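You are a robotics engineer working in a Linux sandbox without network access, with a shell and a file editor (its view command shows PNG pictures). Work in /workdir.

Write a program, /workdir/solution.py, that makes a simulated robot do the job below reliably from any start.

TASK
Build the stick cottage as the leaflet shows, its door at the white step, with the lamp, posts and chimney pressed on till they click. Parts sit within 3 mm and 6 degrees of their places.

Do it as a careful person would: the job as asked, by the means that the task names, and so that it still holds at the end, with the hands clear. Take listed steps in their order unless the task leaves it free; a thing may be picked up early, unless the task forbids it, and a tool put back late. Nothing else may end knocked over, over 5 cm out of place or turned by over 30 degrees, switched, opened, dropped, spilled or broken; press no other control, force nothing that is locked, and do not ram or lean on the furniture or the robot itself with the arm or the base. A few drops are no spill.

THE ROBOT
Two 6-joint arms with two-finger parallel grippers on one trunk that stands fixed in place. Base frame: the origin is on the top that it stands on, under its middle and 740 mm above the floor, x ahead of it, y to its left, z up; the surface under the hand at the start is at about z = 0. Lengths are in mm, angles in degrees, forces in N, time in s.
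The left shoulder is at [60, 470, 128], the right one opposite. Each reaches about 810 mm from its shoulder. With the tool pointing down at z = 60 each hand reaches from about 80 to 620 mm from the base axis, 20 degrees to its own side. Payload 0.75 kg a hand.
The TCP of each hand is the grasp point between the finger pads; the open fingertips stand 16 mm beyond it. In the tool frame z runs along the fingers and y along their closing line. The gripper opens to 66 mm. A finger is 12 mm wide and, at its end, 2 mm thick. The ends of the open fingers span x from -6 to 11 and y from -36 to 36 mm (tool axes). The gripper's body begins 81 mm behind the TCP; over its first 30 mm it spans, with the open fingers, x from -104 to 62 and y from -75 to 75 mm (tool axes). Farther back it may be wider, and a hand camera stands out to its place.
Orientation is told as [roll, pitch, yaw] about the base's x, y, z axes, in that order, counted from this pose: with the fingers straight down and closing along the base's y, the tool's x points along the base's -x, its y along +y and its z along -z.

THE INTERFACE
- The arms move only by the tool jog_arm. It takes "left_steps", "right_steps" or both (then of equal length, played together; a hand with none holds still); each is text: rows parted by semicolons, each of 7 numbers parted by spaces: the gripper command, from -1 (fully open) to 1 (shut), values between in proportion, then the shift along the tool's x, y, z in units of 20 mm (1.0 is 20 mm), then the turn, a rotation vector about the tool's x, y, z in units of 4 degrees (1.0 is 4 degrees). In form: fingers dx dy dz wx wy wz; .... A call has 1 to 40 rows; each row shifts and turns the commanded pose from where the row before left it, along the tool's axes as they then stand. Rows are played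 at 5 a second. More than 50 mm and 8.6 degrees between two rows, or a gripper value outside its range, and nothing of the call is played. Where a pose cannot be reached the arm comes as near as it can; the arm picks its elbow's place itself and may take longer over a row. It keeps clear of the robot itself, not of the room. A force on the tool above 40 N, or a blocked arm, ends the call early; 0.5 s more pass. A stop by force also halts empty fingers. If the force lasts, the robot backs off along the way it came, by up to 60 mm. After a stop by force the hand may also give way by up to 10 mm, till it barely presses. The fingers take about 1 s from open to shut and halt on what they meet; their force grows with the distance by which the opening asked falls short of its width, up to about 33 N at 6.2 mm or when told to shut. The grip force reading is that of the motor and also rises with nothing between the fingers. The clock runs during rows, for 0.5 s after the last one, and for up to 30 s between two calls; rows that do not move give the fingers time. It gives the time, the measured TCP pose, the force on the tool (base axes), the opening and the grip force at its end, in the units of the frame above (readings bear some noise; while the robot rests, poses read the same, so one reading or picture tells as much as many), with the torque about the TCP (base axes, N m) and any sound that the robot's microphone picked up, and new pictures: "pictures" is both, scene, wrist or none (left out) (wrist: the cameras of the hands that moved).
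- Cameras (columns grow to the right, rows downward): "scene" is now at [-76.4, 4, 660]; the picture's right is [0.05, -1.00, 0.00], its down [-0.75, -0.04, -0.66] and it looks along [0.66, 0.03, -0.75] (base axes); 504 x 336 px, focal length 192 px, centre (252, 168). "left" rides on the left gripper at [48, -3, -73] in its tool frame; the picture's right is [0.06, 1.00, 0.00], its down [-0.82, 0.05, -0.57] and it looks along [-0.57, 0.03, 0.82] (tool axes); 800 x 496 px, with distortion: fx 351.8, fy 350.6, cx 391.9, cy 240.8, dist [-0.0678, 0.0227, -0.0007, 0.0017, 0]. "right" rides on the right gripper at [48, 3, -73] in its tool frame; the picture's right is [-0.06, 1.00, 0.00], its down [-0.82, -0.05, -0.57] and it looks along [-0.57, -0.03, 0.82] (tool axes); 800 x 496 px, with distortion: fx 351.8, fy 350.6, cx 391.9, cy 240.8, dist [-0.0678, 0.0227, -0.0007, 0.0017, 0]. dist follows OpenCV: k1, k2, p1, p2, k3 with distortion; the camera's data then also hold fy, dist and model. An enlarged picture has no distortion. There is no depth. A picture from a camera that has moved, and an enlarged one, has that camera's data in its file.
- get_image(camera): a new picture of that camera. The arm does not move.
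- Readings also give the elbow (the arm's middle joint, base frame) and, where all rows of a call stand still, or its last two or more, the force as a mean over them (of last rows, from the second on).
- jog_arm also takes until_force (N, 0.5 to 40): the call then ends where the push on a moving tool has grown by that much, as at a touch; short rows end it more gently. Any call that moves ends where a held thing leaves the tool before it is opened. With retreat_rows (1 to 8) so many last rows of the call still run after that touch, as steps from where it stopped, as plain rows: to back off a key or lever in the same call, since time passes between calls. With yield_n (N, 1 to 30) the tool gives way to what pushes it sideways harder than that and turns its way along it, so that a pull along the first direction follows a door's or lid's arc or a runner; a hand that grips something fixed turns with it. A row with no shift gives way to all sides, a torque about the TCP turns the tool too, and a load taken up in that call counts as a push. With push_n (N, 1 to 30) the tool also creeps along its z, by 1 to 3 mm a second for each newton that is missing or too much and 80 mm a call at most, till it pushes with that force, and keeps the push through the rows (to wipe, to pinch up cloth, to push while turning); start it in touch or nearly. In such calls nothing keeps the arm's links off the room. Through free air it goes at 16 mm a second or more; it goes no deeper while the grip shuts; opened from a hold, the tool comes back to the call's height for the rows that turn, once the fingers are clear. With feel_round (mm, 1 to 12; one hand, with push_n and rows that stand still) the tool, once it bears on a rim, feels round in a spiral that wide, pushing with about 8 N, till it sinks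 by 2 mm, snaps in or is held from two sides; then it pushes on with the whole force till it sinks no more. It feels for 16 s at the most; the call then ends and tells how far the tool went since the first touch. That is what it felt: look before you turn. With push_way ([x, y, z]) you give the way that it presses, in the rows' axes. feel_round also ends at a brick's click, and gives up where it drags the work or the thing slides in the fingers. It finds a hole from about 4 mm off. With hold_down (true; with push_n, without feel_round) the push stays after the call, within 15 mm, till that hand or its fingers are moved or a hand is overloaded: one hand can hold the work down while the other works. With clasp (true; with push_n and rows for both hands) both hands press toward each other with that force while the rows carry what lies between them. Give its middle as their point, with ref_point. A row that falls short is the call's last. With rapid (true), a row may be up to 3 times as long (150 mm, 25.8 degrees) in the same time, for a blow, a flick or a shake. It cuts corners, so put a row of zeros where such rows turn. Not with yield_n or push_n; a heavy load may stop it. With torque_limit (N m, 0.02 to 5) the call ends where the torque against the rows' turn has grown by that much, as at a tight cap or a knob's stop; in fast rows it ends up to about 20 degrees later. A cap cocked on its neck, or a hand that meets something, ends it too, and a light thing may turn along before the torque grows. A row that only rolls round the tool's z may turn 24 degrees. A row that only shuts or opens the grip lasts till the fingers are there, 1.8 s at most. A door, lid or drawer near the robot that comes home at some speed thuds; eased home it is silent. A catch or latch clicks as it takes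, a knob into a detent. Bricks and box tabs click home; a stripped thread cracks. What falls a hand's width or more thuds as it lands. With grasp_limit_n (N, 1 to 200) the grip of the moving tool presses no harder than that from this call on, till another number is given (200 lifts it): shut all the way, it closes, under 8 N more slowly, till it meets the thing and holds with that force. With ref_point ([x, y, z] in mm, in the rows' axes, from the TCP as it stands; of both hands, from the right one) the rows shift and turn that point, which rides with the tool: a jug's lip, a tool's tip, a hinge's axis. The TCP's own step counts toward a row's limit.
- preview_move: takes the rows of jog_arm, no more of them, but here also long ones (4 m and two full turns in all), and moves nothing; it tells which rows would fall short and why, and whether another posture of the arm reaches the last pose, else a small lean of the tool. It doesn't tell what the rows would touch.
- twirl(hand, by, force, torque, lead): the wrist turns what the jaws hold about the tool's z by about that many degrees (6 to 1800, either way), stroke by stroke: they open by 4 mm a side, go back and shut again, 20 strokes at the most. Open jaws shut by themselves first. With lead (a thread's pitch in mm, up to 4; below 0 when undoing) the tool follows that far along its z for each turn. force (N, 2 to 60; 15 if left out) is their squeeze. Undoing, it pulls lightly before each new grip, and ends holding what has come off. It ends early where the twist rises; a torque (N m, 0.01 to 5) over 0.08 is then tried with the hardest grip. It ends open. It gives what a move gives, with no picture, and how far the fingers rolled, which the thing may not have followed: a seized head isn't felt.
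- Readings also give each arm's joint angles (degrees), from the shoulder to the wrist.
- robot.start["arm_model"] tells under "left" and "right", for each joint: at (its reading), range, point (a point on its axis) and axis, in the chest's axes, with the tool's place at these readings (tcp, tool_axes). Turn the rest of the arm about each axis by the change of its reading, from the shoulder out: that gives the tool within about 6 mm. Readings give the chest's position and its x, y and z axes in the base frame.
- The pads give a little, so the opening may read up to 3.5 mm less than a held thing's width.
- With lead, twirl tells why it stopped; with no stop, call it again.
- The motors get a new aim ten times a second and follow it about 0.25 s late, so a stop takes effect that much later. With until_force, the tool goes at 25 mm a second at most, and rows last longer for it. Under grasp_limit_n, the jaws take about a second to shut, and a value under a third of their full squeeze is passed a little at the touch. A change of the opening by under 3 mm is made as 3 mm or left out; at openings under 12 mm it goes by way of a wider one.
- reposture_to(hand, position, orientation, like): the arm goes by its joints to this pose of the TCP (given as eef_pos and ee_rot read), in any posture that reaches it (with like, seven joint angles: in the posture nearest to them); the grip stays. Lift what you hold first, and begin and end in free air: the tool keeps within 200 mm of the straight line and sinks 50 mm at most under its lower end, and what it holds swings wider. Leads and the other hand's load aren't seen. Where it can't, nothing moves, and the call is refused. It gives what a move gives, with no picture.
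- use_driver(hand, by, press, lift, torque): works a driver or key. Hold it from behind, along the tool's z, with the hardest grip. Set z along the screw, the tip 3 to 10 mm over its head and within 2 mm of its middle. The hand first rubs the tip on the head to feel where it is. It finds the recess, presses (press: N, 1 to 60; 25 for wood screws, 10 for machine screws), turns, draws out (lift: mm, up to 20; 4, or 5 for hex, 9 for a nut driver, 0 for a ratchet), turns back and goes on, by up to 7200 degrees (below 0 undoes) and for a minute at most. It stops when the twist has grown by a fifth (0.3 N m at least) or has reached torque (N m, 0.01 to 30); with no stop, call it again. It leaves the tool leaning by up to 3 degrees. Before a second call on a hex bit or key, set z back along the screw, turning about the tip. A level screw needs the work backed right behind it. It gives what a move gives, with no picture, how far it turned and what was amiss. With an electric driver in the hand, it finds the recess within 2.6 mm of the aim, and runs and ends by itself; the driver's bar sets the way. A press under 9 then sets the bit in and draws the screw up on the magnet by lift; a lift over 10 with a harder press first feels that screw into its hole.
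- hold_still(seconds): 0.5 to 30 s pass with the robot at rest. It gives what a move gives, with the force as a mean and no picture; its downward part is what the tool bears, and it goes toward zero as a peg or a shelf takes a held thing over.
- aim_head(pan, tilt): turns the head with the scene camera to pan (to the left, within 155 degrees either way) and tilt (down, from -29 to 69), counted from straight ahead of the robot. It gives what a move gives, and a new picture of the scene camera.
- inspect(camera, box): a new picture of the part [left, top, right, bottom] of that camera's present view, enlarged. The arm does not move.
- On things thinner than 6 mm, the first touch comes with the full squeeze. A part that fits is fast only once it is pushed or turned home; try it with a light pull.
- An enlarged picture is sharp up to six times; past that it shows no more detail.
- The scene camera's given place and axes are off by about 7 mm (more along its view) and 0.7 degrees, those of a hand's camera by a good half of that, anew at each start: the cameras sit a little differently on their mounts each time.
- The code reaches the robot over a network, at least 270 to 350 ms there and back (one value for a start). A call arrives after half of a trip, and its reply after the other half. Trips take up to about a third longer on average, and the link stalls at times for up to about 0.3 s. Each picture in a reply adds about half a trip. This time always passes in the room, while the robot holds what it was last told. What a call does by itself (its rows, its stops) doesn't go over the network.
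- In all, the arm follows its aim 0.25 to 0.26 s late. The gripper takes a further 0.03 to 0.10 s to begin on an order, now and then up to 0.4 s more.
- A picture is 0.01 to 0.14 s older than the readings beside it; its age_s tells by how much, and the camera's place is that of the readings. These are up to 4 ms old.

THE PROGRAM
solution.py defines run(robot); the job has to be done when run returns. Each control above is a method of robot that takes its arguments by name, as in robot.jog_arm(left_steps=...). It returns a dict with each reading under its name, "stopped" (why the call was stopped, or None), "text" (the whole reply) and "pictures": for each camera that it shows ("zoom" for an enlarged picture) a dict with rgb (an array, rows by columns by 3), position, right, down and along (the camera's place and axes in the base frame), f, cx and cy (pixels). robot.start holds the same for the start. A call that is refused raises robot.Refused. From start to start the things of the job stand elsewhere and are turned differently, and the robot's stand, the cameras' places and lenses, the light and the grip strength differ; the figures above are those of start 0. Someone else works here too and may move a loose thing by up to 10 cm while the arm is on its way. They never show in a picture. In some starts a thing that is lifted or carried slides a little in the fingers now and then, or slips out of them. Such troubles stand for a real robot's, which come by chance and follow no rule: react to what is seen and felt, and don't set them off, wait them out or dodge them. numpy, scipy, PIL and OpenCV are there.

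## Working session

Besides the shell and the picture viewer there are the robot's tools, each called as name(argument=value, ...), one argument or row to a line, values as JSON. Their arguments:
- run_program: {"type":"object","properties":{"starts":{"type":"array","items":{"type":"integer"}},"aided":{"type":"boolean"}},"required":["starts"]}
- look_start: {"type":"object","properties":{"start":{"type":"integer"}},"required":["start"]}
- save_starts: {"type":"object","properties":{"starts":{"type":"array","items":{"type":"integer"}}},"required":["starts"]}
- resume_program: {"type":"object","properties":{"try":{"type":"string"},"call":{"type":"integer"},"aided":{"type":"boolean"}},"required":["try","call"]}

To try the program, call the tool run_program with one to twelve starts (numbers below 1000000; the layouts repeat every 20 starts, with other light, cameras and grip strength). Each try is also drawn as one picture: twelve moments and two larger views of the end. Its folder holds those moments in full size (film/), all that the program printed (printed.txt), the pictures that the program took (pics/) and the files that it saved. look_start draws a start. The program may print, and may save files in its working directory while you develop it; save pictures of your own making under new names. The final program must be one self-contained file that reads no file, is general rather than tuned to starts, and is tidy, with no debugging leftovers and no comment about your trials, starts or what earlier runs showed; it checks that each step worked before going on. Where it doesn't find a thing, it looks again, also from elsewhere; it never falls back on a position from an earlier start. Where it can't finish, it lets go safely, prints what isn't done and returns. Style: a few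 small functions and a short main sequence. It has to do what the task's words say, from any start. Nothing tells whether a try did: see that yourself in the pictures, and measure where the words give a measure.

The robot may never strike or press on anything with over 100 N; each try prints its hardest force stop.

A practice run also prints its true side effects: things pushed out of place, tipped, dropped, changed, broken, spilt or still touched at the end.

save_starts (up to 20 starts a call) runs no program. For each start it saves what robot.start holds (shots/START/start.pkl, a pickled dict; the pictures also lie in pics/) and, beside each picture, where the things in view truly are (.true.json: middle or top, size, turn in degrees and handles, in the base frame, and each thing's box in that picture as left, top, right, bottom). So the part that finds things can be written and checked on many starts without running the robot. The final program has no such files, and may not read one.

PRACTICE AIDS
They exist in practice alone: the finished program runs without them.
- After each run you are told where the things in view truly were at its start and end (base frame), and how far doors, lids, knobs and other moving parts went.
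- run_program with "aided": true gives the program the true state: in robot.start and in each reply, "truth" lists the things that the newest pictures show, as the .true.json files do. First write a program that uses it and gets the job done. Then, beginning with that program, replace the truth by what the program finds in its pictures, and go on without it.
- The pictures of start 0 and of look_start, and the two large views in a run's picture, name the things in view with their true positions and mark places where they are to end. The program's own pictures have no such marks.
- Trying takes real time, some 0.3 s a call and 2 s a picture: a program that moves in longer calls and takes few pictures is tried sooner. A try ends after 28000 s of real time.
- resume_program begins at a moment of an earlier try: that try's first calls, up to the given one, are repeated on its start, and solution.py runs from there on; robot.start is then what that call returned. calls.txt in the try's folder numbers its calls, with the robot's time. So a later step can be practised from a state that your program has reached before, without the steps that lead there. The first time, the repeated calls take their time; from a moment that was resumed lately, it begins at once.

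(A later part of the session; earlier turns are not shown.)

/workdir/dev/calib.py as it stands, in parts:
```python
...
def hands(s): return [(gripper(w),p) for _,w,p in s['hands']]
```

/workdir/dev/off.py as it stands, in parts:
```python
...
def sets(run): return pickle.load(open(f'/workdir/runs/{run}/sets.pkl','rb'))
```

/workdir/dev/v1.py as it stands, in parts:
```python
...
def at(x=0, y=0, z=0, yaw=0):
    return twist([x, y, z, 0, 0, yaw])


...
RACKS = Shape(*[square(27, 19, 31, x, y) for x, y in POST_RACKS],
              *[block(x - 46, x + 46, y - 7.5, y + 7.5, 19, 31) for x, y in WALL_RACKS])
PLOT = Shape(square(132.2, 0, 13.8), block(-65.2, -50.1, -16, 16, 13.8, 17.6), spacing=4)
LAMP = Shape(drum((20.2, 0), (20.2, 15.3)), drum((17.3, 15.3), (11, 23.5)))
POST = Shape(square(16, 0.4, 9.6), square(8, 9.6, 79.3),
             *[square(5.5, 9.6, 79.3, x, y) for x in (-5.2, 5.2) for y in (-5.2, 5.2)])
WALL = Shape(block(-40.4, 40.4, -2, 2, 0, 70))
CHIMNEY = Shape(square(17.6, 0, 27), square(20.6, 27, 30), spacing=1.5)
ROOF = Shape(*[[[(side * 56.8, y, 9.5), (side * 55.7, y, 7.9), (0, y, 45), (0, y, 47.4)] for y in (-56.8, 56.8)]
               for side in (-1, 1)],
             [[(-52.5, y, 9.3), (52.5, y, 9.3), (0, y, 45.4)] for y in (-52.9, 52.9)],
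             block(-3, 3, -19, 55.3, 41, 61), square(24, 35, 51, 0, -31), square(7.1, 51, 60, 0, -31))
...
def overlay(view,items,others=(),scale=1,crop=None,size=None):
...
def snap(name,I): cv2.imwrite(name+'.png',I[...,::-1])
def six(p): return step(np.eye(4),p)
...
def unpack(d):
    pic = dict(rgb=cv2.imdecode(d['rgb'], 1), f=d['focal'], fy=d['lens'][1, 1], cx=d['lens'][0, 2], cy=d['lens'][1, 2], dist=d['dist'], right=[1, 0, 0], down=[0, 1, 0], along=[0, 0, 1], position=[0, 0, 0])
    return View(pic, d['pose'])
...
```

```bash
cd /workdir && cat dev/p5_site.py
```

```text
# ---------------------------------------------------------------- the kit and the site

class Kind:
    """How a kind of part is held and put in: the point and the width that the fingers take, how far their tips
    reach past it, the turn after which it looks the same, how deep it goes into its seat, the height under which
    the seat has surely caught it, and if it clicks."""

    def __init__(self, shape, point, width, reach, same, depth, caught, clicks=False, across=0):
        self.shape, self.width, self.depth, self.caught, self.clicks = shape, width, depth, caught, clicks
        self.turns, self.point, self.reach = range(0, 360, same), point, reach
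        self.yaws = range(across, 360, min(same, 180))

    def grasp(self, yaw, lean):
        return at(*self.point, yaw) @ twist([0, 0, 0, 0, -lean, 0]) @ DOWN @ at(z=self.reach)


class Part:
    """pose is where it is; place is where it goes, seen from the part that is its base."""

    def __init__(self, name, kind, hand, start, base=None, place=None):
        self.name, self.kind, self.shape, self.hand = name, kind, kind.shape, hand
        self.pose, self.base, self.place = at(*start, BOARD_TOP), base, place
        self.grasp = self.held = None

    @property
    def goal(self):
        return self.base.pose @ self.place


def kit():
    """The plot, and then the parts in the leaflet's order."""
    lamp = Kind(LAMP, (0, 0, 12.5), 40, 5, same=30, depth=5, caught=8, clicks=True)
    post = Kind(POST, (0, 0, 64), 16, 8, same=90, depth=10, caught=6, clicks=True)
    wall = Kind(WALL, (0, 0, 58), 4, 8, same=180, depth=70, caught=64)
    door = Kind(WALL, (0, 0, 58), 4, 8, same=360, depth=70, caught=64)
    cover = Kind(ROOF, (0, 5, 54), 6, 5, same=360, depth=7, caught=4, across=90)
    stack = Kind(CHIMNEY, (0, 0, 18), 18, 8, same=90, depth=9, caught=5, clicks=True)
    corners = {"back right": (45, -45), "front right": (-45, -45), "back left": (45, 45), "front left": (-45, 45)}
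    plot = Part("plot", Kind(PLOT, None, 0, 0, same=360, depth=0, caught=0), None, (0, 0))
    roof = Part("roof", cover, "right", (45, -195), plot, at(0, 0, 75))
    return [plot,
            Part("lamp", lamp, "right", (-90, -150), plot, at(0, 0, 14)),
            *[Part(name + " post", post, "left", rack, plot, at(*corners[name], 4)) for name, rack in zip(corners, POST_RACKS)],
            Part("plain wall", wall, "left", WALL_RACKS[0], plot, at(45, 0, 14, -90)),
            Part("left window wall", wall, "left", WALL_RACKS[1], plot, at(0, 45, 14)),
            Part("right window wall", wall, "right", WALL_RACKS[2], plot, at(0, -45, 14, 180)),
            Part("door wall", door, "right", WALL_RACKS[3], plot, at(-45, 0, 14, 90)),
            roof,
            Part("chimney", stack, "right", (-90, -235), roof, at(0, -31, 51))]


def find_board(scene):
    """The board's place in the base frame, roughly: the rectangle around the largest patch of blue."""
    patches = cv2.connectedComponents(cv2.dilate(scene.blue.astype(np.uint8), np.ones((15, 15))))[1] * scene.blue
    pixels = np.argwhere(patches == 1 + np.bincount(patches.ravel())[1:].argmax())[:, ::-1]
    middle, _, yaw = cv2.minAreaRect(scene.on_level(pixels, BOARD_TOP)[:, :2].astype(np.float32))
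    return at(*middle, 0, (yaw + 45) % 90 - 45)


class Site:
    """What stands where on the board, and the cameras and hands around it."""

    def __init__(self, robot):
        self.robot, self.parts = robot, kit()
        self.plot, *self.todo = self.parts
        self.built = []  #dbg
        self.scene = View(robot.start["pictures"]["scene"])
        board = find_board(self.scene)
        self.scene.pose = inv(board) @ self.scene.read
        self.hands = {name: Hand(robot, name, inv(board)) for name in ("left", "right")}
        self.hands["left"].other, self.hands["right"].other = self.hands["right"], self.hands["left"]
        for hand in self.hands.values():
            hand.look(self.things())
        for hand in self.hands.values():
            self.stand_by(hand)
            hand.look(self.things())
        closer = enlarge(robot, "scene", self.scene, self.plot.pose[:3, 3], 150)
        ok = locate(closer, self.things()) is not None  #dbg
        print('scene', ok, step(self.scene.pose, closer.pose))  #dbg
        self.scene.pose = closer.pose

    def things(self, but=None):
        return [(RACKS, at())] + [(part.shape, part.pose) for part in self.parts if part is not but]

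    def grippers(self, but=None):
        return [(gripper(round(hand.width)), hand.pose) for hand in self.hands.values() if hand is not but]

    def gap(self, points, hand, part=None):
        """How far the points are from the board, the other hand and all things but this part."""
        return min(points[:, 2].min() - BOARD_TOP, *[shape.gap(pose, points) for shape, pose in self.things(part) + self.grippers(hand)])

    def travel(self, hand, goal, part=None):
        """Goes up, across and down to the goal, high enough to clear everything with this part in the hand."""
        points = gripper(round(hand.width)).points
        if part:
            points = np.vstack([points, moved(part.held, part.shape.points)])
        end = hand.angles_for(goal)
        if end is None:
            raise Trouble(f"the {hand.name} arm does not reach that far")
        for z in range(90, 300, 8):
            across = np.linspace(hand.raised(hand.angles, z), hand.raised(end, z), 25)
            swept = (moved(hand.pose_at(angles), points) for angles in across)
            if all(each[:, 2].min() > 85 and self.gap(each, hand, part) > 12 for each in swept):
                break
        else: print('      no clear way')  #dbg
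        return hand.swing(across[0], across[-1], end)

    def stand_by(self, hand):
        """Parks a hand on its own side, from where its camera watches the plot."""
        side = 1 if hand.name == "left" else -1
        post = at(0, 280 * side, 150, -90 * side) @ twist([0, 0, 0, 0, -20, 0]) @ DOWN
        if norm(step(hand.pose, post)) > 20:
            self.travel(hand, post)
            hand.grip(WIDE)
            hand.look()

    def views(self, hand, centre):
        """Pictures of a point from the working hand, the other hand and the head."""
        hand.other.view.pose = hand.other.pose @ hand.other.eye
        return [hand.look(), enlarge(self.robot, hand.other.name, hand.other.view, centre, 95),
                enlarge(self.robot, "scene", self.scene, centre, 95)]

    def track(self, part, views):
        """Follows the plot or the roof, which slide at a touch."""
        others, fits = self.things(part) + self.grippers(), []
        for doubt in (2, 5):
            fits.append(fit(part.shape, part.pose, [doubt, doubt, 0.01, 0.01, 0.01, 1.5], views, others))
            if fits[-1][1] > 0.5:
                break
        part.pose, share = max(fits, key=lambda each: each[1])
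        print('     plot', part.name, six(part.pose)[[0, 1, 5]], len(fits), round(share, 2))  #dbg
        return share

    def spot(self, hand, part, doubt):
        """Measures a part that lies before the hand's camera."""
        view, others = hand.look(), self.things(part) + self.grippers()
        pose, share = fit(part.shape, part.pose, [doubt, doubt, 0.3, 0.5, 0.5, doubt], [view], others)
        wrong = misfit(view, part.shape, pose, others)
        print('  seen', step(part.pose, pose), round(share, 2), round(wrong, 3))  #dbg
        if share < 0.33 or wrong > 0.05:
            raise Lost("it is not where it was")
        part.pose = pose
        collect('spot', self, part, [view])  #dbg

    def find(self, hand, part):
        """Looks for a part over the board around its last place, with the hand out of the way."""
        self.stand_by(hand)
        view = enlarge(self.robot, "scene", self.scene, part.pose[:3, 3], 170)
        others = self.things(part) + self.grippers()
        turns = [part.pose @ at(yaw=yaw) for yaw in range(0, part.kind.turns.step, 15)]
        fits = [fit(part.shape, pose, [3, 3, 0.01, 0.01, 0.01, 5], [view, hand.look()], others) for pose in search(view, part.shape, turns, others)]
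        print('  find', [(six(p)[[0, 1, 5]], round(s, 2)) for p, s in fits])  #dbg
        if not fits:
            raise Trouble("it is nowhere to be seen")
        part.pose = max(fits, key=lambda each: each[1])[0]

    def add(self, part):
        """From now on the part moves with its base, unless it is to bear another."""
        self.todo.remove(part)
        self.built.append((part.name, part.place))  #dbg
        if all(other.base is not part for other in self.todo):
            self.parts.remove(part)
            part.base.shape = Shape(*part.base.shape.solids, *[moved(part.place, solid) for solid in part.shape.solids])
```

```bash
cd /workdir && cat dev/p6_job.py
```

```text
# ---------------------------------------------------------------- the job

def plan(site, hand, part):
    """The most upright grasp with which the arm reaches the part and its place, and the place as it is then turned."""
    kind = part.kind
    for lean in range(0, 60, 5):
        found = []
        for grasp in (kind.grasp(yaw, lean) for yaw in kind.yaws):
            start = part.pose @ grasp
            if hand.elbow_at(at(z=55) @ start) < 35 or site.gap(moved(start, gripper(kind.width + 20).points), hand, part) < 4:
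                continue
            for place in (part.place @ at(yaw=turn) for turn in kind.turns):
                end = part.base.pose @ place @ grasp
                elbow = hand.elbow_at(at(z=kind.depth + 16) @ end)
                if elbow >= 40 and site.gap(moved(end, gripper(kind.width + 12).points), hand, part) > 1:
                    found.append((norm(step(start, end)[3:]) / 90 + end[0, 0] + start[0, 0] / 2 - elbow / 30, grasp, place))
        if found:
            print('=====', part.name, 'lean', lean, 't', hand.reply['time'])  #dbg
            return min(found, key=lambda each: each[0])[1:]
    raise Trouble("the arm reaches it with no grasp")


def check_grip(hand, part):
    if not max(part.kind.width - 4, 0.6) < hand.width < part.kind.width + 2:
        raise Lost("it is not in the fingers")


def take(site, hand, part):
    """Picks the part up and notes how it sits in the fingers."""
    part.grasp, part.place = plan(site, hand, part)
    hand.grip(part.kind.width + 20)
    above = part.shape.corners[:, 2].max() - part.grasp[2, 3] + 10
    site.travel(hand, at(z=above + 10) @ part.pose @ part.grasp)
    site.spot(hand, part, 3)
    for _ in range(4):
        hand.come_in(at(z=above) @ part.pose @ part.grasp, (0, 0, -1))
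        miss = apart(hand.pose, part.pose @ part.grasp)
        if norm(miss[:2]) < 1.2:
            break
    hand.go(at(z=miss[2]) @ hand.pose, pace=6)
    site.spot(hand, part, 1)
    print('  at grasp', step(part.pose @ part.grasp, hand.pose))  #dbg
    hand.grip(0)
    check_grip(hand, part)
    part.pose, share = fit(part.shape, part.pose, [1.5, 1.5, 0.3, 1, 1, 1.5], [hand.look()], site.things(part) + site.grippers())
    part.held = inv(hand.pose) @ part.pose
    print('  held', step(inv(part.grasp), part.held), round(share, 2), 'w', hand.width)  #dbg
    hand.go(at(z=20) @ hand.pose, pace=6)


def measure(site, hand, part, slide=2):
    """Looks where the part's base is, and how the part has slid and turned between the flat pads."""
    check_grip(hand, part)
    part.pose = hand.pose @ part.held
    views = site.views(hand, moved(part.pose, [0, 0, 10]))
    site.track(part.base, views)
    pads = at(z=-part.kind.reach)
    slid = step(pads, part.held @ part.grasp @ pads) * [1, 0.5, 1, 0, 1, 0]
    expected = hand.pose @ pads @ twist(slid) @ inv(part.grasp @ pads)
    others = site.things(part) + site.grippers()
    part.pose, share = fit(part.shape, expected, [slide, 0.5, slide, 0.6, 3, 0.6], views, others, part.grasp @ pads)
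    print('     held change', step(hand.pose @ part.held, part.pose), round(share, 2))  #dbg
    keep(part.name, views, [(part.shape, part.pose), (part.base.shape, part.base.pose)], others)  #dbg
    collect('measure' if slide > 1 else 'in', site, part, views)  #dbg
    part.held = inv(hand.pose) @ part.pose


def off_by(hand, part):
    """How far the held part is from its place, by the arm's readings."""
    return apart(part.goal, hand.pose @ part.held)


def way_in(part):
    """The poses through which a part goes into the mouth of its seat. A wall goes in corner by corner."""
    top = part.goal @ at(z=part.kind.depth)
    if part.shape is not WALL:
        return [top @ at(z=4), top @ at(z=-7)]
    side = 1 if part.held[0, 0] > 0 else -1
    tilted = [top @ twist([side * x, 0, z, 0, side * 5, 0]) @ at(-side * 40.5) for x, z in ((39, 4), (41.2, -8))]
    return [*tilted, top @ at(z=-12)]


def line_up(site, hand, part):
    """Brings the part just over its seat, till the cameras find it there."""
    def miss():
        return apart(hand.pose @ part.held, way_in(part)[0])

    way = apart(*way_in(part)[:2])[:3]
    change = miss()
    for attempt in range(16):
        hand.come_in(shifted(hand.pose @ part.held, change) @ inv(part.held), way / norm(way))
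        limit = np.array([1, 1, 3, 1.3, 1.3, 1.3]) * (0.6 + 0.03 * attempt) * (1 if part.shape in (WALL, ROOF) else 1.4)
        print('   by reading', miss())  #dbg
        if attempt == 0 or (abs(miss()) < limit).all():
            measure(site, hand, part)
            print('   by sight  ', miss())  #dbg
            if attempt and (abs(miss()) < limit).all():
                return
        change = miss() * np.where(abs(miss()) > limit, np.where(abs(miss()) > 2 * limit, 1, 0.75), [0.5, 0.5, 0.5, 0, 0, 0])
    raise Trouble("the hand does not settle over its seat")


def enter(site, hand, part):
    """Lowers the lined-up part into the mouth of its seat, and stirs it if it hangs on the edge. True if it is in."""
    first, *rest = way_in(part)
    off = at(z=first[2, 3] - part.pose[2, 3]) @ part.pose @ inv(first)
    hand.go(*[off @ pose @ inv(part.held) for pose in rest], pace=2.5)
    print('  in', off_by(hand, part))  #dbg
    for force in (2, 3):
        if off_by(hand, part)[2] > part.kind.caught and part.base is site.plot:
            hand.stir(force, part.held[:3, 3])
            print('  STIRRED', off_by(hand, part))  #dbg
    measure(site, hand, part, slide=0.2)
    print('  in by sight', off_by(hand, part))  #dbg
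    if part.shape is WALL:
        ends = moved(inv(part.goal) @ part.pose, [(-40.5, 0, 0), (40.5, 0, 0)])
        print('  ends', ends.ravel())  #dbg
        return abs(ends[:, 1]).max() < 2.2 and ends[:, 2].max() < part.kind.depth - 4
    return off_by(hand, part)[2] < part.kind.caught


def press_home(hand, part, clicks):
    """Presses, harder each time, till that many clicks hold."""
    for force in (16, 21, 27, 33):
        if hand.clicks < clicks:
            hand.press(force, part.held[:3, 3])
            print('  press', force, off_by(hand, part))  #dbg


def put(site, hand, part):
    """Carries the held part to its place, seats it and lets go."""
    site.travel(hand, at(z=8) @ way_in(part)[0] @ inv(part.held), part)
    clicks = hand.clicks + 1
    for _ in range(6):
        check_grip(hand, part)
        line_up(site, hand, part)
        if enter(site, hand, part):
            if part.shape is WALL:
                hand.go(part.goal @ at(z=1) @ inv(part.held), pace=5)
            print('  down', off_by(hand, part))  #dbg
            if part.kind.clicks:
                press_home(hand, part, clicks)
            elif off_by(hand, part)[2] < 4:
                break
        if hand.clicks >= clicks:
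            break
        print('  AGAIN')  #dbg
        hand.go(at(z=part.kind.depth + 10 - off_by(hand, part)[2]) @ hand.pose, pace=4)
    else:
        raise Trouble("it does not go into its seat")
    hand.grip(part.kind.width + 12)
    part.pose, part.held = part.goal, None
    hand.go(hand.pose @ at(z=-45), pace=8)


def confirm(site, hand, part):
    """Whether the part is seen to sit at its place."""
    views = site.views(hand, moved(part.pose, [0, 0, 30]))
    site.track(part.base, views)
    pose, share = fit(part.shape, part.goal, [1.5, 1.5, 2, 1.5, 1.5, 2], views, site.things(part) + site.grippers())
    print('  FINAL', part.name, step(part.goal, pose), round(share, 2))  #dbg
    part.pose = part.goal
    keep(part.name + ' final', views, [(part.shape, pose), (part.base.shape, part.base.pose)], site.things(part) + site.grippers())  #dbg
    collect('final', site, part, views)  #dbg
    if part.name in ('roof', 'chimney'): truth(site, ('roof', 'chim', 'plot'))  #dbg
    return True


def build_in(site, part):
    hand = site.hands[part.hand]
    site.stand_by(hand.other)
    for _ in range(4):
        try:
            take(site, hand, part)
            put(site, hand, part)
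            if confirm(site, hand, part):
                return site.add(part)
        except Lost as lost:
            print('  LOST', part.name, lost)  #dbg
            truth(site, (part.name.split()[-1],))  #dbg
            site.find(hand, part)
    raise Trouble("it could not be put in place")


def run(robot):
    site = Site(robot)
    try:
        while site.todo:
            build_in(site, site.todo[0])
    except Trouble as trouble:
        print(f"Stopped at the {site.todo[0].name}: {trouble}. Not built in:", ", ".join(part.name for part in site.todo))
    for hand in site.hands.values():
        site.stand_by(hand)
```

```bash
cd /workdir && cat dev/r2.py dev/n.py dev/off.py dev/calib.py; cat runs/035_start4/printed.txt; ls runs/035_start4 runs/028_start15 | head -120; cat /tmp/c.py
```

```text
_play = Hand.play
def play(self, steps, **o):
    for s in steps: self.cmd = self.cmd @ twist(s)
    _play(self, steps, **o)
Hand.play = play
def slack(h): return h.slack
def sync(h): h.cmd = h.chain.forward(h.angles + slack(h) * h.heading - SAG)[0] @ inv(TIP)
def lag(h): return h.chain.solve(h.cmd @ TIP, h.angles) + SAG - h.angles
def bend(h): return np.degrees(np.degrees(h.chain.forward(h.angles)[1][:3]) / 1000 / STIFFNESS)
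def tell(tag, h, part):
    print('   ', tag, 'off', off_by(h, part), 'lag', lag(h), 'F', h.reply[h.name + '_contact_force'], 'T', h.reply[h.name + '_torque'])
def resume(robot, path):
    site = load_state(robot, pickle.load(open(path, 'rb')))
    for h in site.hands.values(): sync(h)
    part = site.todo[0]
    return site, site.hands[part.hand], part
def bear(h, force, lead=0):
    want = np.array(force) @ bend(h)
    want = want + lead * slack(h) * np.sign(np.array([0, 0, -1]) @ bend(h)) * [0, 1, 1, 0, 0, 0]
    h.drive(h.angles + np.linspace(lag(h), want, 3))
def bend(h, point=None):
    pose, slope = h.chain.forward(h.angles + h.errors[:6])
    lever = np.zeros(3) if point is None else pose[:3, :3] @ point
    J = slope[:3] + np.cross(slope[3:].T, lever).T
    return (at(*h.errors[6:]) @ h.base)[:3, :3] @ np.degrees(np.degrees(J) / 1000 / STIFFNESS)
def bear(h, force, point, rows=2):
    want = np.array(force) @ bend(h, point)
    change = want - getattr(h, 'load', np.zeros(6)); h.load = want
    h.lead = np.clip(getattr(h, 'lead', slack(h) * h.heading) + 4 * change, -slack(h), slack(h))
    h.drive(h.angles + np.linspace(lag(h), want + h.lead, rows + 1))
def from_sets(robot, start, run, name):
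    st = pickle.load(open(f'/workdir/shots/{start}/start.pkl', 'rb')); s = [s for s in pickle.load(open(f"/workdir/runs/{run}/sets.pkl", "rb")) if s["name"] == name][-1]
    class Old: pass
    old = Old(); old.start = st
    scene = View(st['pictures']['scene']); board = find_board(scene); scene.pose = inv(board) @ scene.read
    reply = robot.hold_still(seconds=0.5); hands = {}
    for n, _, pose in s['hands']:
        h = Hand(old, n, inv(board)); h.note(reply)
        for _ in range(3):
            slope = np.array([apart(h.pose, h.pose_at(h.angles, 0.01 * u)) for u in np.eye(9)]).T / 0.01
            gain = h.doubt @ slope.T @ inv(slope @ h.doubt @ slope.T + np.eye(6) * 0.01)
            h.errors = h.errors + gain @ apart(h.pose, pose)
        h.doubt = h.doubt - gain @ slope @ h.doubt + np.eye(9) * 0.01
        h.opening = 66 if h.width > 60 else round(h.width)
        hands[n] = {k: getattr(h, k) for k in ('errors', 'doubt', 'eye', 'base', 'heading', 'opening', 'clicks', 'name')} | {'chain': h.chain.__dict__}
    scene.pose = s['views'][2]['pose']
    K = {p.name: p for p in kit()}
    parts = {n: (at(*p[:2, 3], {'plot': 19, 'roof': 94}.get(n, 19), six(p)[5]), K[n].place, None, None) for n, p in s['parts']}
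    return load_state(robot, dict(parts=parts, built=s['built'] + [(name, K[name].place)], scene=pack(scene), hands=hands))
def where(site, hand, part, tag):
    views = site.views(hand, moved(part.goal, [0, 0, -30]))
    site.track(site.plot, views); site.track(part.base, views)
    print(tag, 'roof on plot', step(site.plot.pose, part.base.pose), 'clicks', hand.clicks)
def run(robot):
    site, hand, part = resume(robot, '/workdir/runs/030_start4/state_in.pkl')
    where(site, hand, part, 'start')
    tell('start', hand, part)
    for f in (16, 16, 21, 21, 27, 27, 33):
        hand.press(f, part.held[:3, 3]); tell(f'press {f}', hand, part); where(site, hand, part, '')
    hand.grip(30); hand.go(hand.pose @ at(z=-45), pace=8); where(site, hand, part, 'end')
# offline helpers
import sys; sys.path.insert(0,'/workdir/dev')
from v1 import *
def sets(run): return pickle.load(open(f'/workdir/runs/{run}/sets.pkl','rb'))
exec(open('/workdir/dev/off.py').read())
def edges_of(solids):
    solids=[np.array(s,float) for s in solids]
    e=[(a,b) for s in solids for rim in s for a,b in zip(rim,np.roll(rim,1,0))]
    e+=[p for s in solids if s.shape[1]<=4 for p in zip(*s)]
    return np.array(e)
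def marks(view,shape,pose,others,dP,reach):
    points,eye=moved(pose,shape.points),view.pose[:3,3]
    pixels=view.pixels(points); tangent=view.pixels(moved(pose,shape.points+shape.tangents))-pixels
    scale=view.focal/norm(points-eye,axis=1)
    seen=view.inside(pixels)&(norm(tangent,axis=1)>0.12*scale)&~shape.hides(pose,eye,points)
    for o,p in others: seen&=~o.hides(p,eye,points)
    if not seen.any(): return None
    slope,off,st=edge_marks(view,shape,pose,pose,others,reach)
    t=tangent[seen]/norm(tangent[seen],axis=1)[:,None]; n=t[:,::-1]*[-1,1]
    J=np.array([((view.pixels(moved(pose,shape.points+0.1*d)[seen])-pixels[seen])*n).sum(1)/0.1 for d in dP]).T
    return slope,J,n*view.focal*np.radians(1),off,st,scale[seen],seen
def calibrate(make,theta,sigma,data,spacing=2.0,cam=0.06,widths=(1.0,.8,.6,.5,.4,.3,.3,.25,.25,.25)):
    """data: dicts views, pose, doubt, others"""
    names=list(theta); th0=np.array([theta[k] for k in names],float); th=th0.copy(); sg=np.array([sigma.get(k,1.5) for k in names])
    nv=sum(len(d['views']) for d in data); N=len(th)+6*len(data)+2*nv
    prior=np.r_[sg,np.concatenate([d['doubt'] for d in data]),np.full(2*nv,cam)]; x=np.zeros(N)
    for w in widths:
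        mk=lambda t:make(**dict(zip(names,t)))
        shape=Shape(*mk(th),spacing=spacing); E0=edges_of(mk(th)); cnt=[int(np.ceil(norm(b-a)/spacing)) for a,b in E0]
        pts=lambda E:np.array([a+(b-a)*(i+.5)/c for (a,b),c in zip(E,cnt) for i in range(c)])
        dP=[(pts(edges_of(mk(th+0.01*u)))-shape.points)/0.01 for u in np.eye(len(th))]
        H=np.diag(prior**-2.); g=-x/prior**2; iv=len(th)+6*len(data); hit=np.zeros(len(shape.points)); tot=hit.copy()
        for i,d in enumerate(data):
            for v in d['views']:
                m=marks(v,shape,d['pose'],d['others'],dP,3)
                if m is not None:
                    s,J,C,off,st,sc,seen=m; wd=np.maximum(w*sc,0.7)[:,None]
                    match=st*np.exp(-.5*(off/wd)**2); total=match.sum(1)+0.08
                    A=np.zeros((len(s),N)); A[:,:len(th)]=J; A[:,len(th)+6*i:len(th)+6*i+6]=s; A[:,iv:iv+2]=C
                    W=0.3/wd[:,0]**2; H+=(A.T*(match.sum(1)/total*W))@A; g+=A.T@((match*off).sum(1)/total*W)
                    hit[seen]+=total>0.2; tot[seen]+=1
                iv+=2
        dx=np.linalg.solve(H,g)*1.0; x+=dx; th=th+dx[:len(th)]; iv=len(th)+6*len(data)
        for i,d in enumerate(data):
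            d['pose']=d['pose']@twist(dx[len(th)+6*i:len(th)+6*i+6])
            for v in d['views']: v.pose=v.pose@twist([0,0,0,dx[iv+1],-dx[iv],0]); iv+=2
    sd=np.sqrt(np.diag(inv(H)))
    print({k:f'{t:.2f}±{s:.2f}' for k,t,s in zip(names,th,sd)},'share',round(hit.sum()/tot.sum(),2))
    print('cam',x[len(th)+6*len(data):].reshape(-1,2).T)
    k=0; E=edges_of(mk(th)); per=[]
    for (a,b),c in zip(E,cnt): per.append((a.round(1),b.round(1),int(tot[k:k+c].sum()),round(hit[k:k+c].sum()/max(tot[k:k+c].sum(),1),2))); k+=c
    return dict(zip(names,th)),per
def hands(s): return [(gripper(w),p) for _,w,p in s['hands']]
     plot plot [-16.72 -11.22   5.81] 1 0.83
     plot roof [-17.57 -12.33   5.35] 1 0.76
start roof on plot [-0.96 -1.02 75.07  0.03 -0.02 -0.47] clicks 0
    start off [-0.32  0.24  1.73 -0.86 -0.5  -0.28] lag [ 0.3  -0.76  0.33  0.15 -0.2  -0.33] F [7.4, 10.6, 1.7] T [-0.09, 0.02, -0.07]
      !! 777.3 None ['heard: snap'] w 17.4
    press 16 off [-0.59 -0.22 -0.1  -0.97 -0.33 -0.21] lag [ 0.04  0.71  0.08 -0.12  0.06  0.14] F [-6.2, -7.5, 0.1] T [0.19, -0.11, -0.04]
     plot plot [-16.88 -11.4    5.75] 1 0.83
     plot roof [-17.9  -12.78   5.15] 1 0.78
 roof on plot [-1.14 -1.26 75.07  0.04 -0.02 -0.6 ] clicks 1
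    press 16 off [-0.23 -0.08 -0.21 -0.92 -0.24  0.03] lag [ 0.07  0.84  0.16 -0.17  0.08  0.13] F [-4.8, -5.8, 1.2] T [0.15, -0.04, -0.04]
     plot plot [-16.93 -11.5    5.7 ] 1 0.85
     plot roof [-17.95 -12.89   5.19] 1 0.78
 roof on plot [-1.14 -1.28 75.08  0.04 -0.02 -0.51] clicks 1
    press 21 off [-0.3  -0.01 -0.35 -0.84 -0.03 -0.06] lag [ 0.08  0.75  0.29 -0.22 -0.    0.04] F [-1.9, -2.5, 2.0] T [0.1, 0.07, -0.06]
     plot plot [-17.02 -11.53   5.69] 1 0.83
     plot roof [-18.03 -12.88   5.21] 1 0.78
 roof on plot [-1.12 -1.25 75.08  0.05 -0.02 -0.48] clicks 1
      !! 792.2 None ['heard: pop'] w 17.4
    press 21 off [-0.1  -0.02 -0.42 -0.66  0.04 -0.05] lag [ 0.09  0.85  0.1  -0.24  0.2   0.18] F [1.6, 1.1, 5.0] T [-0.01, 0.04, -0.06]
     plot plot [-17.05 -11.62   5.66] 1 0.84
     plot roof [-18.   -12.88   5.25] 1 0.78
 roof on plot [-1.05 -1.16 75.08  0.05 -0.01 -0.41] clicks 0
    press 27 off [-0.33 -0.1  -0.51 -0.57  0.04 -0.1 ] lag [ 0.01  0.89  0.06 -0.08  0.21  0.07] F [2.1, 3.4, 6.3] T [-0.14, 0.08, 0.01]
     plot plot [-17.1  -11.69   5.64] 1 0.84
     plot roof [-18.1  -12.95   5.2 ] 1 0.78
 roof on plot [-1.09 -1.15 75.08  0.06 -0.01 -0.45] clicks 0
    press 27 off [-0.17 -0.   -0.54 -0.37  0.05 -0.08] lag [ 0.05  0.93 -0.04 -0.16  0.33  0.14] F [3.1, 3.0, 6.0] T [-0.1, 0.05, 0.0]
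     plot plot [-17.13 -11.72   5.66] 1 0.83
     plot roof [-18.1  -13.02   5.21] 1 0.77
 roof on plot [-1.07 -1.2  75.08  0.06 -0.01 -0.45] clicks 0
      !! 806.2 stopped in row 5 (right hand): the force on the tool passed its limit at 40 N (the readings are from after the stop); the commanded pose is now the measured one ['heard: pop'] w 16.7
    press 33 off [-0.38 -2.4  -8.28 -1.29  0.27 -0.09] lag [ 0.    0.52 -0.5   0.33  0.17  0.08] F [-2.5, -4.6, -4.8] T [0.04, -0.04, 0.0]
     plot plot [-17.13 -11.81   5.7 ] 1 0.84
     plot roof [-18.46 -13.38   5.53] 1 0.62
 roof on plot [-1.45 -1.43 75.1   0.07 -0.   -0.16] clicks -1
     plot plot [-17.14 -11.82   5.69] 1 0.83
     plot roof [-17.87 -13.52   5.46] 1 0.78
end roof on plot [-0.86 -1.62 75.11  0.07 -0.   -0.23] clicks -1
runs/028_start15:
calls.txt
film
film.png
k001_lamp.jpg
k002_lamp.jpg
k003_lamp.jpg
k004_lamp_final.jpg
k005_back_right_post.jpg
k006_back_right_post.jpg
k007_back_right_post.jpg
k008_back_right_post_final.jpg
k009_front_right_post.jpg
k010_front_right_post.jpg
k011_front_right_post.jpg
k012_front_right_post.jpg
k013_front_right_post_final.jpg
k014_back_left_post.jpg
k015_back_left_post.jpg
k016_back_left_post.jpg
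k017_back_left_post_final.jpg
k018_front_left_post.jpg
k019_front_left_post.jpg
k020_front_left_post.jpg
k021_front_left_post_final.jpg
k022_plain_wall.jpg
k023_plain_wall.jpg
k024_plain_wall.jpg
k025_plain_wall.jpg
k026_plain_wall_final.jpg
k027_left_window_wall.jpg
k028_left_window_wall.jpg
k029_left_window_wall.jpg
k030_left_window_wall_final.jpg
k031_right_window_wall.jpg
k032_right_window_wall.jpg
k033_right_window_wall.jpg
k034_right_window_wall.jpg
k035_right_window_wall.jpg
k036_right_window_wall_final.jpg
k037_door_wall.jpg
k038_door_wall.jpg
k039_door_wall.jpg
k040_door_wall.jpg
k041_door_wall_final.jpg
k042_roof.jpg
k043_roof.jpg
k044_roof.jpg
k045_roof_final.jpg
k046_chimney.jpg
k047_chimney.jpg
k048_chimney.jpg
k049_chimney.jpg
k050_chimney.jpg
k051_chimney.jpg
k052_chimney.jpg
k053_chimney.jpg
k054_chimney.jpg
k055_chimney.jpg
k056_chimney.jpg
k057_chimney.jpg
k058_chimney.jpg
k059_chimney.jpg
k060_chimney.jpg
k061_chimney.jpg
k062_chimney.jpg
k063_chimney.jpg
k064_chimney.jpg
k065_chimney.jpg
k066_chimney.jpg
k067_chimney.jpg
pics
printed.txt
sets.pkl
solution.py

runs/035_start4:
calls.txt
film
film.png
pics
printed.txt
solution.py
exec(open('/workdir/dev/calib.py').read())
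SH=lambda n:{'plot':PLOT,'lamp':LAMP,'post':POST,'wall':WALL,'roof':ROOF,'chimney':CHIMNEY}[n.split()[-1]]
def others(s,but):
    o=hands(s)+[(RACKS,at())]+[(SH(n),p) for n,p in s['parts'] if n!=but]
    return o+[(SH(n),s['plot']@p) for n,p in s['built'] if n!='roof']
def show(name,sh,data,idx,crop=25):
    rows=[]
    for i in idx:
        d=data[i]; I=[cv2.resize(overlay(v,[(sh,d['pose'])],d['others'],scale=3,crop=crop),(600,600)) for v in d['views']]
        rows.append(np.hstack(I+[np.zeros((600,600,3),np.uint8)]*(3-len(I))))
    snap('/tmp/'+name,np.vstack(rows))
ALL=[s for r in ('028_start15','028_start4') for s in sets(r)]
def flat(p,z): return at(*p[:2,3],z,six(p)[5])
what=sys.argv[1]
if what=='plot':
    make=lambda w,h,s0,s1,sw,sh:[square(w,0,h),block(s0,s1,-sw,sw,h,sh)]
    data=[dict(views=[unpack(v) for v in s['views']],pose=flat(s['plot'],19),doubt=[1,1,.02,.02,.02,1],others=others(s,'plot')) for s in ALL if s['tag']=='final' and s['name'].split()[-1] in('lamp','post')]
    th,per=calibrate(make,dict(w=132,h=14,s0=-65,s1=-50.5,sw=16,sh=17),{},data,spacing=3); idx=[0,6]
if what=='post':
    make=lambda w,g,z0,z1,h:[square(w,z0,z1),square(w-8,z1,h),*[square((w-g)/2,z1,h,x*(w+g)/4,y*(w+g)/4) for x in(-1,1) for y in(-1,1)]]
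    data=[]
    for s in ALL:
        if 'post' in s['name'] and s['tag'] in('spot','final','measure'):
            p=s['pose'] if s['tag']=='measure' else flat(s['pose'],19 if s['tag']=='spot' else 23)
            data.append(dict(views=[unpack(v) for v in s['views']],pose=p,doubt=[1,1,1,1,1,2] if s['tag']=='measure' else [1,1,.05 if s['tag']=='spot' else 1,.3,.3,2],others=others(s,s['name']),s=s))
    data=data[::2]
    th,per=calibrate(make,dict(w=16,g=5,z0=1,z1=10,h=80),{},data); idx=[1,3]
    for d in data: print(d['s']['tag'],step(d['s']['pose'],d['pose']),d['pose'][2,3].round(1))
if what=='lamp':
    make=lambda r,h,r1,r2,h2:[drum((r,0),(r,h)),drum((r1,h),(r2,h2))]
    data=[]
    for s in ALL:
        if 'lamp' in s['name']:
            p=s['pose'] if s['tag'] in('measure','in') else flat(s['pose'],19 if s['tag']=='spot' else 33)
            data.append(dict(views=[unpack(v) for v in s['views']],pose=p,doubt=[1,1,1,1,1,.1] if s['tag'] in('measure','in') else [1,1,.05 if s['tag']=='spot' else 1,.1,.1,.1],others=others(s,s['name']),s=s))
    th,per=calibrate(make,dict(r=20,h=17,r1=16.5,r2=9,h2=24),{},data); idx=[3,5,11]
    for d in data: print(d['s']['tag'],step(d['s']['pose'],d['pose']),d['pose'][2,3].round(1))
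if what=='wall':
    make=lambda w,t,z0,h:[block(-w,w,-t,t,z0,h)]
    data=[]
    for s in ALL:
        if 'wall' in s['name'] and s['tag'] in('spot','final','measure'):
            p=s['pose'] if s['tag']=='measure' else flat(s['pose'],19 if s['tag']=='spot' else 33)
            data.append(dict(views=[unpack(v) for v in s['views']],pose=p,doubt=[1,1,1,1,1,2] if s['tag']=='measure' else [1,1,.05 if s['tag']=='spot' else 1,1,.3,2],others=others(s,s['name']),s=s))
    data=data[::2]
    th,per=calibrate(make,dict(w=40.5,t=2,z0=0,h=70),{},data); idx=[1,3]
    for d in data: print(d['s']['tag'],step(d['s']['pose'],d['pose']),d['pose'][2,3].round(1))
if what!='lamp':
  for p in per:
    if p[2]>60: print(*p)
show(what,Shape(*make(**th)),data,idx)
```

View /workdir/start0/pics/000_scene.png

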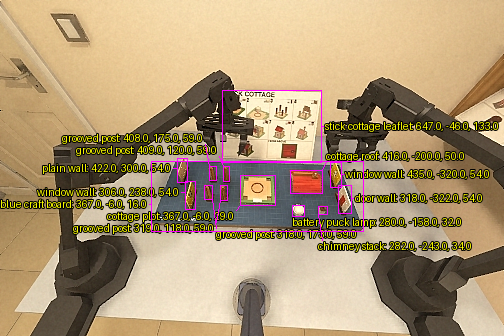

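```bash
cd /workdir && for d in runs/0*; do n=$(grep -c '^  held' $d/printed.txt 2>/dev/null); [ "$n" -gt 0 ] 2>/dev/null && echo "$d picks $n lost $(grep -c LOST $d/printed.txt) stops $(grep -c 'stopped in\|left the\|leaves' $d/printed.txt)"; done; ./lg 028_start4 028_start15 | cut -c1-900
```

```text
runs/017_start5 picks 11 lost 0 stops 0
runs/021_start15 picks 11 lost 0 stops 0
runs/021_start19 picks 7 lost 0 stops 0
runs/021_start3 picks 9 lost 0 stops 0
runs/021_start4 picks 1 lost 0 stops 0
runs/022_start15 picks 2 lost 0 stops 0
runs/024_start15 picks 7 lost 4 stops 0
runs/024_start3 picks 7 lost 5 stops 0
runs/025_start15 picks 11 lost 0 stops 0
runs/025_start3 picks 11 lost 0 stops 0
runs/025_start4 picks 11 lost 1 stops 0
runs/028_start15 picks 11 lost 0 stops 0
runs/028_start4 picks 11 lost 0 stops 0
runs/029_start4 picks 1 lost 0 stops 0
##### 028_start4
 | scene True [-4.4 7.8 -14.6 0.7 0.1 0.0]
lamp lean 20 t 16.3: seen 0.5 0.0 seen 0.39 0.0 |  0.43 w 38.1 {held change [-1.1 -1.16 1.68 -4.24 3.2 -0.13] 0.46} <3/2> in [0.1 1.5 2.] {held change [0.1 0.15 0.22 0.26 -0.06 0.01] 0.37} p4 p9 !snap p14 FINAL [0.5 0.5 -1.4 1.1 -0.6 -0.2] 0.49
back right post lean 5 t 82.9: seen 0.85 0.0 seen 0.79 0.0 |  0.77 w 15.2 <2/2> in [-0.0 -0.4 1.3] p4(4.2,-2.9) p9(-0.8,1.8) p14(-2.6,3.2) !snap p18(7.0,-10.3) FINAL [0.2 -0.1 -1.0 -0.3 -0.1 -1.2] 0.79
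front right post lean 0 t 142.6: seen 0.8 0.0 seen 0.75 0.0 |  0.77 w 15.2 <3/2> in [-0.6 -0.7 6.8] STIRRED [-4.8 -1.6 0.9] p4(1.6,-7.8) p9 p14(1.8,-1.1) p18 p22(-1.6,1.2) !snap p27 FINAL [-0.5 0.4 -1.1 0.2 0.4 -1.6] 0.79
back left post lean 0 t 211.0: seen 0.84 0.0 seen 0.79 0.0 |  0.79 w 15.2 <3/3> in [-0.9 -1.6 8.2] STIRRED [-2.8 -2.2 0.9] p4 p9(-0.6,2.0) p14 !snap p18(2.8,-1.9) FINAL [0.4 -0.3 -0.9 -0.4 -0.1 -0.2] 0.75
front left post lean 0 t 277.8: seen 0.76 0.0 seen 0.74 0.0 |  0.77 w 15.2 <2/2> in [0.1 -1.2 8.1] STIRRED [-3.7 -2.1 0.9] p4 p9 p14 p18(-2.0,1.2) p22 !snap p27 FINAL [-0.9 -0.1 -0.8 -0.2 0.6 0.9] 0.72
plain wall lean 0 t 343.4: seen 0.98 0.0 seen 1.0 0.0 |  0.93 w 2.8 <3/2> in [-0.2 1.3 59.8] FINAL [-0.4 0.4 -0.5 0.5 -0.0 -0.0] 0.99
left window wall lean 0 t 401.0: seen 1.0 0.0 seen 1.0 0.0 |  0.95 w 1.9 <2/2> in [-1.4 0.3 57.5] FINAL [0.7 0.2 -1. -0.3 -0.1 -0.1] 0.98
right window wall lean 25 t 465.7: seen 0.91 0.0 seen 1.0 0.0 |  0.89 w 2.8 {held change [2.1 -0.4 -0.66 -0.11 -1.83 -0.4 ] 0.92} <2/2> in [-1.3 -1.4 57.3] FINAL [0.1 -0.7 -0.1 -0.1 -0.3 -0.1] 0.96
door wall lean 25 t 517.7: seen 1.0 0.0 seen 0.95 0.0 |  0.84 w 2.8 <3/2> in [-0.6 -2.5 54.2] | AGAIN <3/2> in [-1.0 -2.0 55.5] | AGAIN <4/2> in [-0.8 -2.1 55.9] FINAL [-0.4 0.4 -0.9 0.1 -0. 0.3] 0.94
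roof lean 30 t 642.4: seen 0.62 0.0 seen 0.75 0.009 |  0.78 w 5.0 <5/3> in [-0.6 0.5 0.4] FINAL [0.5 -0.8 -0.2 0.2 -1.1 -0.4 ] 0.63 | truth [('cottage plot', [347.0, 69.0, 29.0], -84.0, 0), ('cottage roof', [347.0, 68.0, 125.0], -84.0, 0), ('chimney stack', [274.0, -155.0, 34.0], -90.0, 0)]
chimney lean 25 t 704.1: seen 0.9 0.0 seen 0.8 0.0 |  0.78 w 17.4 {held change [-0.34 0.08 -0.06 -1.53 0.29 1.95] 0.71} <4/2> in [0.2 0.3 7.9] STIRRED [-2.3 -0.8 6.8] STIRRED [-0.1 -0.5 7.7] | AGAIN <3/2> in [-0.8 0.5 7.9] STIRRED [-3.0 0.3 7.8] !pop STIRRED [-3.0 0.3 8.7] | AGAIN <2/2> in [-1.0 0.7 1.8] p4(3.4,2.2) p9(1.9,2.6) !snap p14(-4.8,-6.2) p18(2.8,3.2) p22 p27 p32(-6.3,-5.8) !pop p36(1.2,3.0) !pop, pop | AGAIN !snap, snap {plot roof [-9.9 -15.66 3.49] 2 0.34} {plot roof [-4.14 -19.04 2.06] 2 0.24} {plot roof [-6.15 -21.93 -0.64] 2 0.29} {plot roof [-5.19 -24.23 -1.68] 2 0.29} {plot roof [-5.07 -27.11 -1.56] 2 0.27} {plot roof [-9.33 -30.01 -1.6 ] 2 0.23} {plot roof [-1.08 -33.19 -0.77] 2 0.25} {plot roof [7.8 -24.19 0.51] 2 0.24} {plot roof [10.13 -26.8 1.42] 2 0.21} {plot roof [6.4 -19.27 1.15] 2 0.27} {plot roof [11.4 -22.64 -0.94] 2 0.25} <16/11> | Stopped at the chimney: the
##### 028_start15
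 | scene True [2.4 -10.1 2.0 -0.8 -0.2 -0.3]
lamp lean 0 t 17.4: seen 0.5 0.0 seen 0.51 0.0 |  0.5 w 38.6 <2/2> in [-1.1 0.1 1.5] {held change [0.18 -0.13 -0.12 -0.74 -0.34 -0.02] 0.39} p4 p9(2.1,2.5) p14(-1.2,-2.2) p18 !snap p22(-0.1,2.9) FINAL [0.0 -0.1 -1.1 -0.3 -0.0 -0.0] 0.45
back right post lean 10 t 92.8: seen 0.73 0.0 seen 0.67 0.0 |  0.62 w 15.2 <2/2> in [-0.4 -0.2 4.5] p4(0.3,-2.5) p9(2.0,-6.2) p14(-3.2,5.7) p18(3.9,-6.9) p22(-3.9,6.2) !snap p27(2.0,-1.9) FINAL [0.2 -0.1 -1.3 -0.1 0.3 -1.8] 0.72
front right post lean 0 t 158.9: seen 0.75 0.0 seen 0.77 0.0 |  0.81 w 15.2 <5/3> in [0.0 0.5 3.0] p4(-0.3,3.8) p9(0.1,-3.2) !snap p14(1.9,-7.2) FINAL [-0.4 -0.1 -1. -0.2 0.5 -0.7] 0.75
back left post lean 0 t 231.8: seen 0.85 0.0 seen 0.8 0.0 |  0.82 w 15.2 <2/2> in [0.5 -0.9 6.8] STIRRED [-3.2 -0.5 0.1] p4(0.1,4.1) p9(1.5,-3.4) p14(-0.9,1.9) !snap p18(1.1,-2.1) FINAL [0.1 -0.1 -1.3 -0.1 0.0 -0.5] 0.71
front left post lean 0 t 300.3: seen 0.87 0.0 seen 0.8 0.0 |  0.83 w 15.2 {held change [-1.97 -0.54 -1.97 -0.49 2.44 0.28] 0.66} <3/2> in [-1.1 0.3 4.2] p4(-1.0,3.1) p9(1.2,-3.4) !snap p14 FINAL [-1.5 0.1 -1.0 -0.1 1. 0.9] 0.67
plain wall lean 0 t 365.8: seen 0.99 0.0 seen 0.97 0.0 |  0.91 w 2.9 <5/3> in [0.5 1.4 57.1] FINAL [0.9 -0.1 -0.7 0.1 -0.3 0.1] 0.9
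left window wall lean 0 t 438.6: seen 0.99 0.0 seen 0.97 0.0 |  0.96 w 1.9 <5/2> in [-1.5 2. 56.4] FINAL [0.6 0.1 -1.2 0.2 0.1 0.1 ] 0.99
right window wall lean 0 t 519.0: seen 1.0 0.0 seen 1.0 0.0 |  0.98 w 1.9 <6/4> in [-1.1 -1.8 58.9] FINAL [0.4 -0.8 -0.4 -0.7 -0.3 0.0] 0.99
door wall lean 0 t 600.7: seen 0.99 0.0 seen 1.0 0.004 |  0.97 w 2.9 <5/3> in [-0.6 -1.9 57.7] FINAL [-0.2 0.4 -0.3 0.3 -0.1 0.4] 1.0
roof lean 0 t 673.3: seen 0.68 0.001 seen 0.69 0.001 |  0.74 w 5.1 <3/2> in [0.0 0.5 0.5] FINAL [0.6 0.6 -0.6 -0.3 -1.6 0.1] 0.61 | truth [('cottage plot', [210.0, -15.0, 29.0], -89.0, 0), ('cottage roof', [209.0, -14.0, 125.0], -89.0, 0), ('chimney stack', [124.0, -255.0, 34.0], -90.0, 0)]
chimney lean 0 t 730.1: seen 0.89 0.0 seen 0.85 0.0 |  0.88 w 16.8 {plot roof [-4.96 4.09 1.14] 2 0.38} {plot roof [-4.89 3.52 1.18] 2 0.39} <2/2> in [-0.7 1.2 3.2] {plot roof [-4.85 -1.99 0.85] 2 0.41} p4(2.4,9.3) !pop p9(-0.0,5.7) !snap p14(-1.1,2.6) p18(-0.8,-2.4) p22(1.6,3.5) !snap p27(-1.7,-3.3) !pop, pop | AGAIN {plot roof [-4.51 1.38 0.31] 2 0.34} {plot roof [2.46 -3.79 0.76] 2 0.31} {plot roof [3.77 -4.93 1.17] 2 0.27} {plot roof [4.2 -4.74 0.56] 2 0.32} <4/4> in [-0.6 1.5 7.9] STIRRED [-1.1 0.7 7.8] STIRRED [-1.8 1.7 8.0] {plot roof [2.93 -5.5 0.52] 2 0.31} | AGAIN {plot roof [-0.11 -4.32 0.41] 2 0.3} {plot roof [5.77 -5.07 1.34] 2 0.29} {plot roof [6.05 -4.68 1.39] 2 0.3} <4/3> in [-0.6 1.2 8.0] STIRRED [-1. 0.7 8.0] STIRRED [-1.9 1.1 8.1] {plot roof [5.26 -5.63 0.94] 2 0.32} | AGAIN {plot roof [7.85 -4.46 1.49] 2 0.3} {plot roof [8.42 -4.44 0.88] 2 0.34} <3/2> in [-0.7 1.0 7.9
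```

```bash
cd /workdir && cat > /tmp/ch.py <<'E'
exec(open('/workdir/dev/calib.py').read())
SH=lambda n:{'plot':PLOT,'lamp':LAMP,'post':POST,'wall':WALL,'roof':ROOF,'chimney':CHIMNEY}[n.split()[-1]]
def others(s,but):
    o=hands(s)+[(RACKS,at())]+[(SH(n),p) for n,p in s['parts'] if n!=but]
    return o+[(SH(n),s['plot']@p) for n,p in s['built'] if n!='roof']
ALL=[s for r in ('029_start4','030_start4') for s in sets(r) if s['name']=='chimney']
print([(s['tag'],six(s['pose']).round(1)) for s in ALL])
rows=[]
for s in ALL[:1]+ALL[2:4]+ALL[-1:]:
    I=[cv2.resize(overlay(unpack(v),[(CHIMNEY,s['pose'])],others(s,'chimney'),scale=6,crop=12),(480,480)) for v in s['views']]
    rows.append(np.hstack(I+[np.zeros((480,480,3),np.uint8)]*(3-len(I))))
snap('/tmp/ch',np.vstack(rows))
E
./mk; ./py /tmp/ch.py
```

```text
[('spot', array([ -90.3, -235.2,   19.1,    0.4,   -0. ,    0.4])), ('spot', array([ -90.2, -235. ,   19.1,    0.8,    0.1,    0.3])), ('measure', array([-14.5, -43.1, 159. ,  -1.6,   1.3,   7.1])), ('measure', array([-14.3, -43.3, 158.4,  -0.7,   0.2,   6.1])), ('final', array([-14.3, -43.3, 158.4,  -0.7,   0.2,   6.1])), ('measure', array([-14.7, -42.9, 158.6,  -0.1,  -0.6,   5.6])), ('in', array([-14.5, -42.9, 146.3,  -0.8,  -0.5,   5.1])), ('in', array([-14.9, -43. , 145.9,  -0.8,  -0.9,   4.2])), ('in', array([-14.9, -43.4, 145. ,  -0.9,  -1.1,   3.9])), ('in', array([-15.2, -44. , 144.9,  -1. ,  -1. ,   4.1])), ('final', array([-15.2, -44. , 144.9,  -1. ,  -1. ,   4.1]))]
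```

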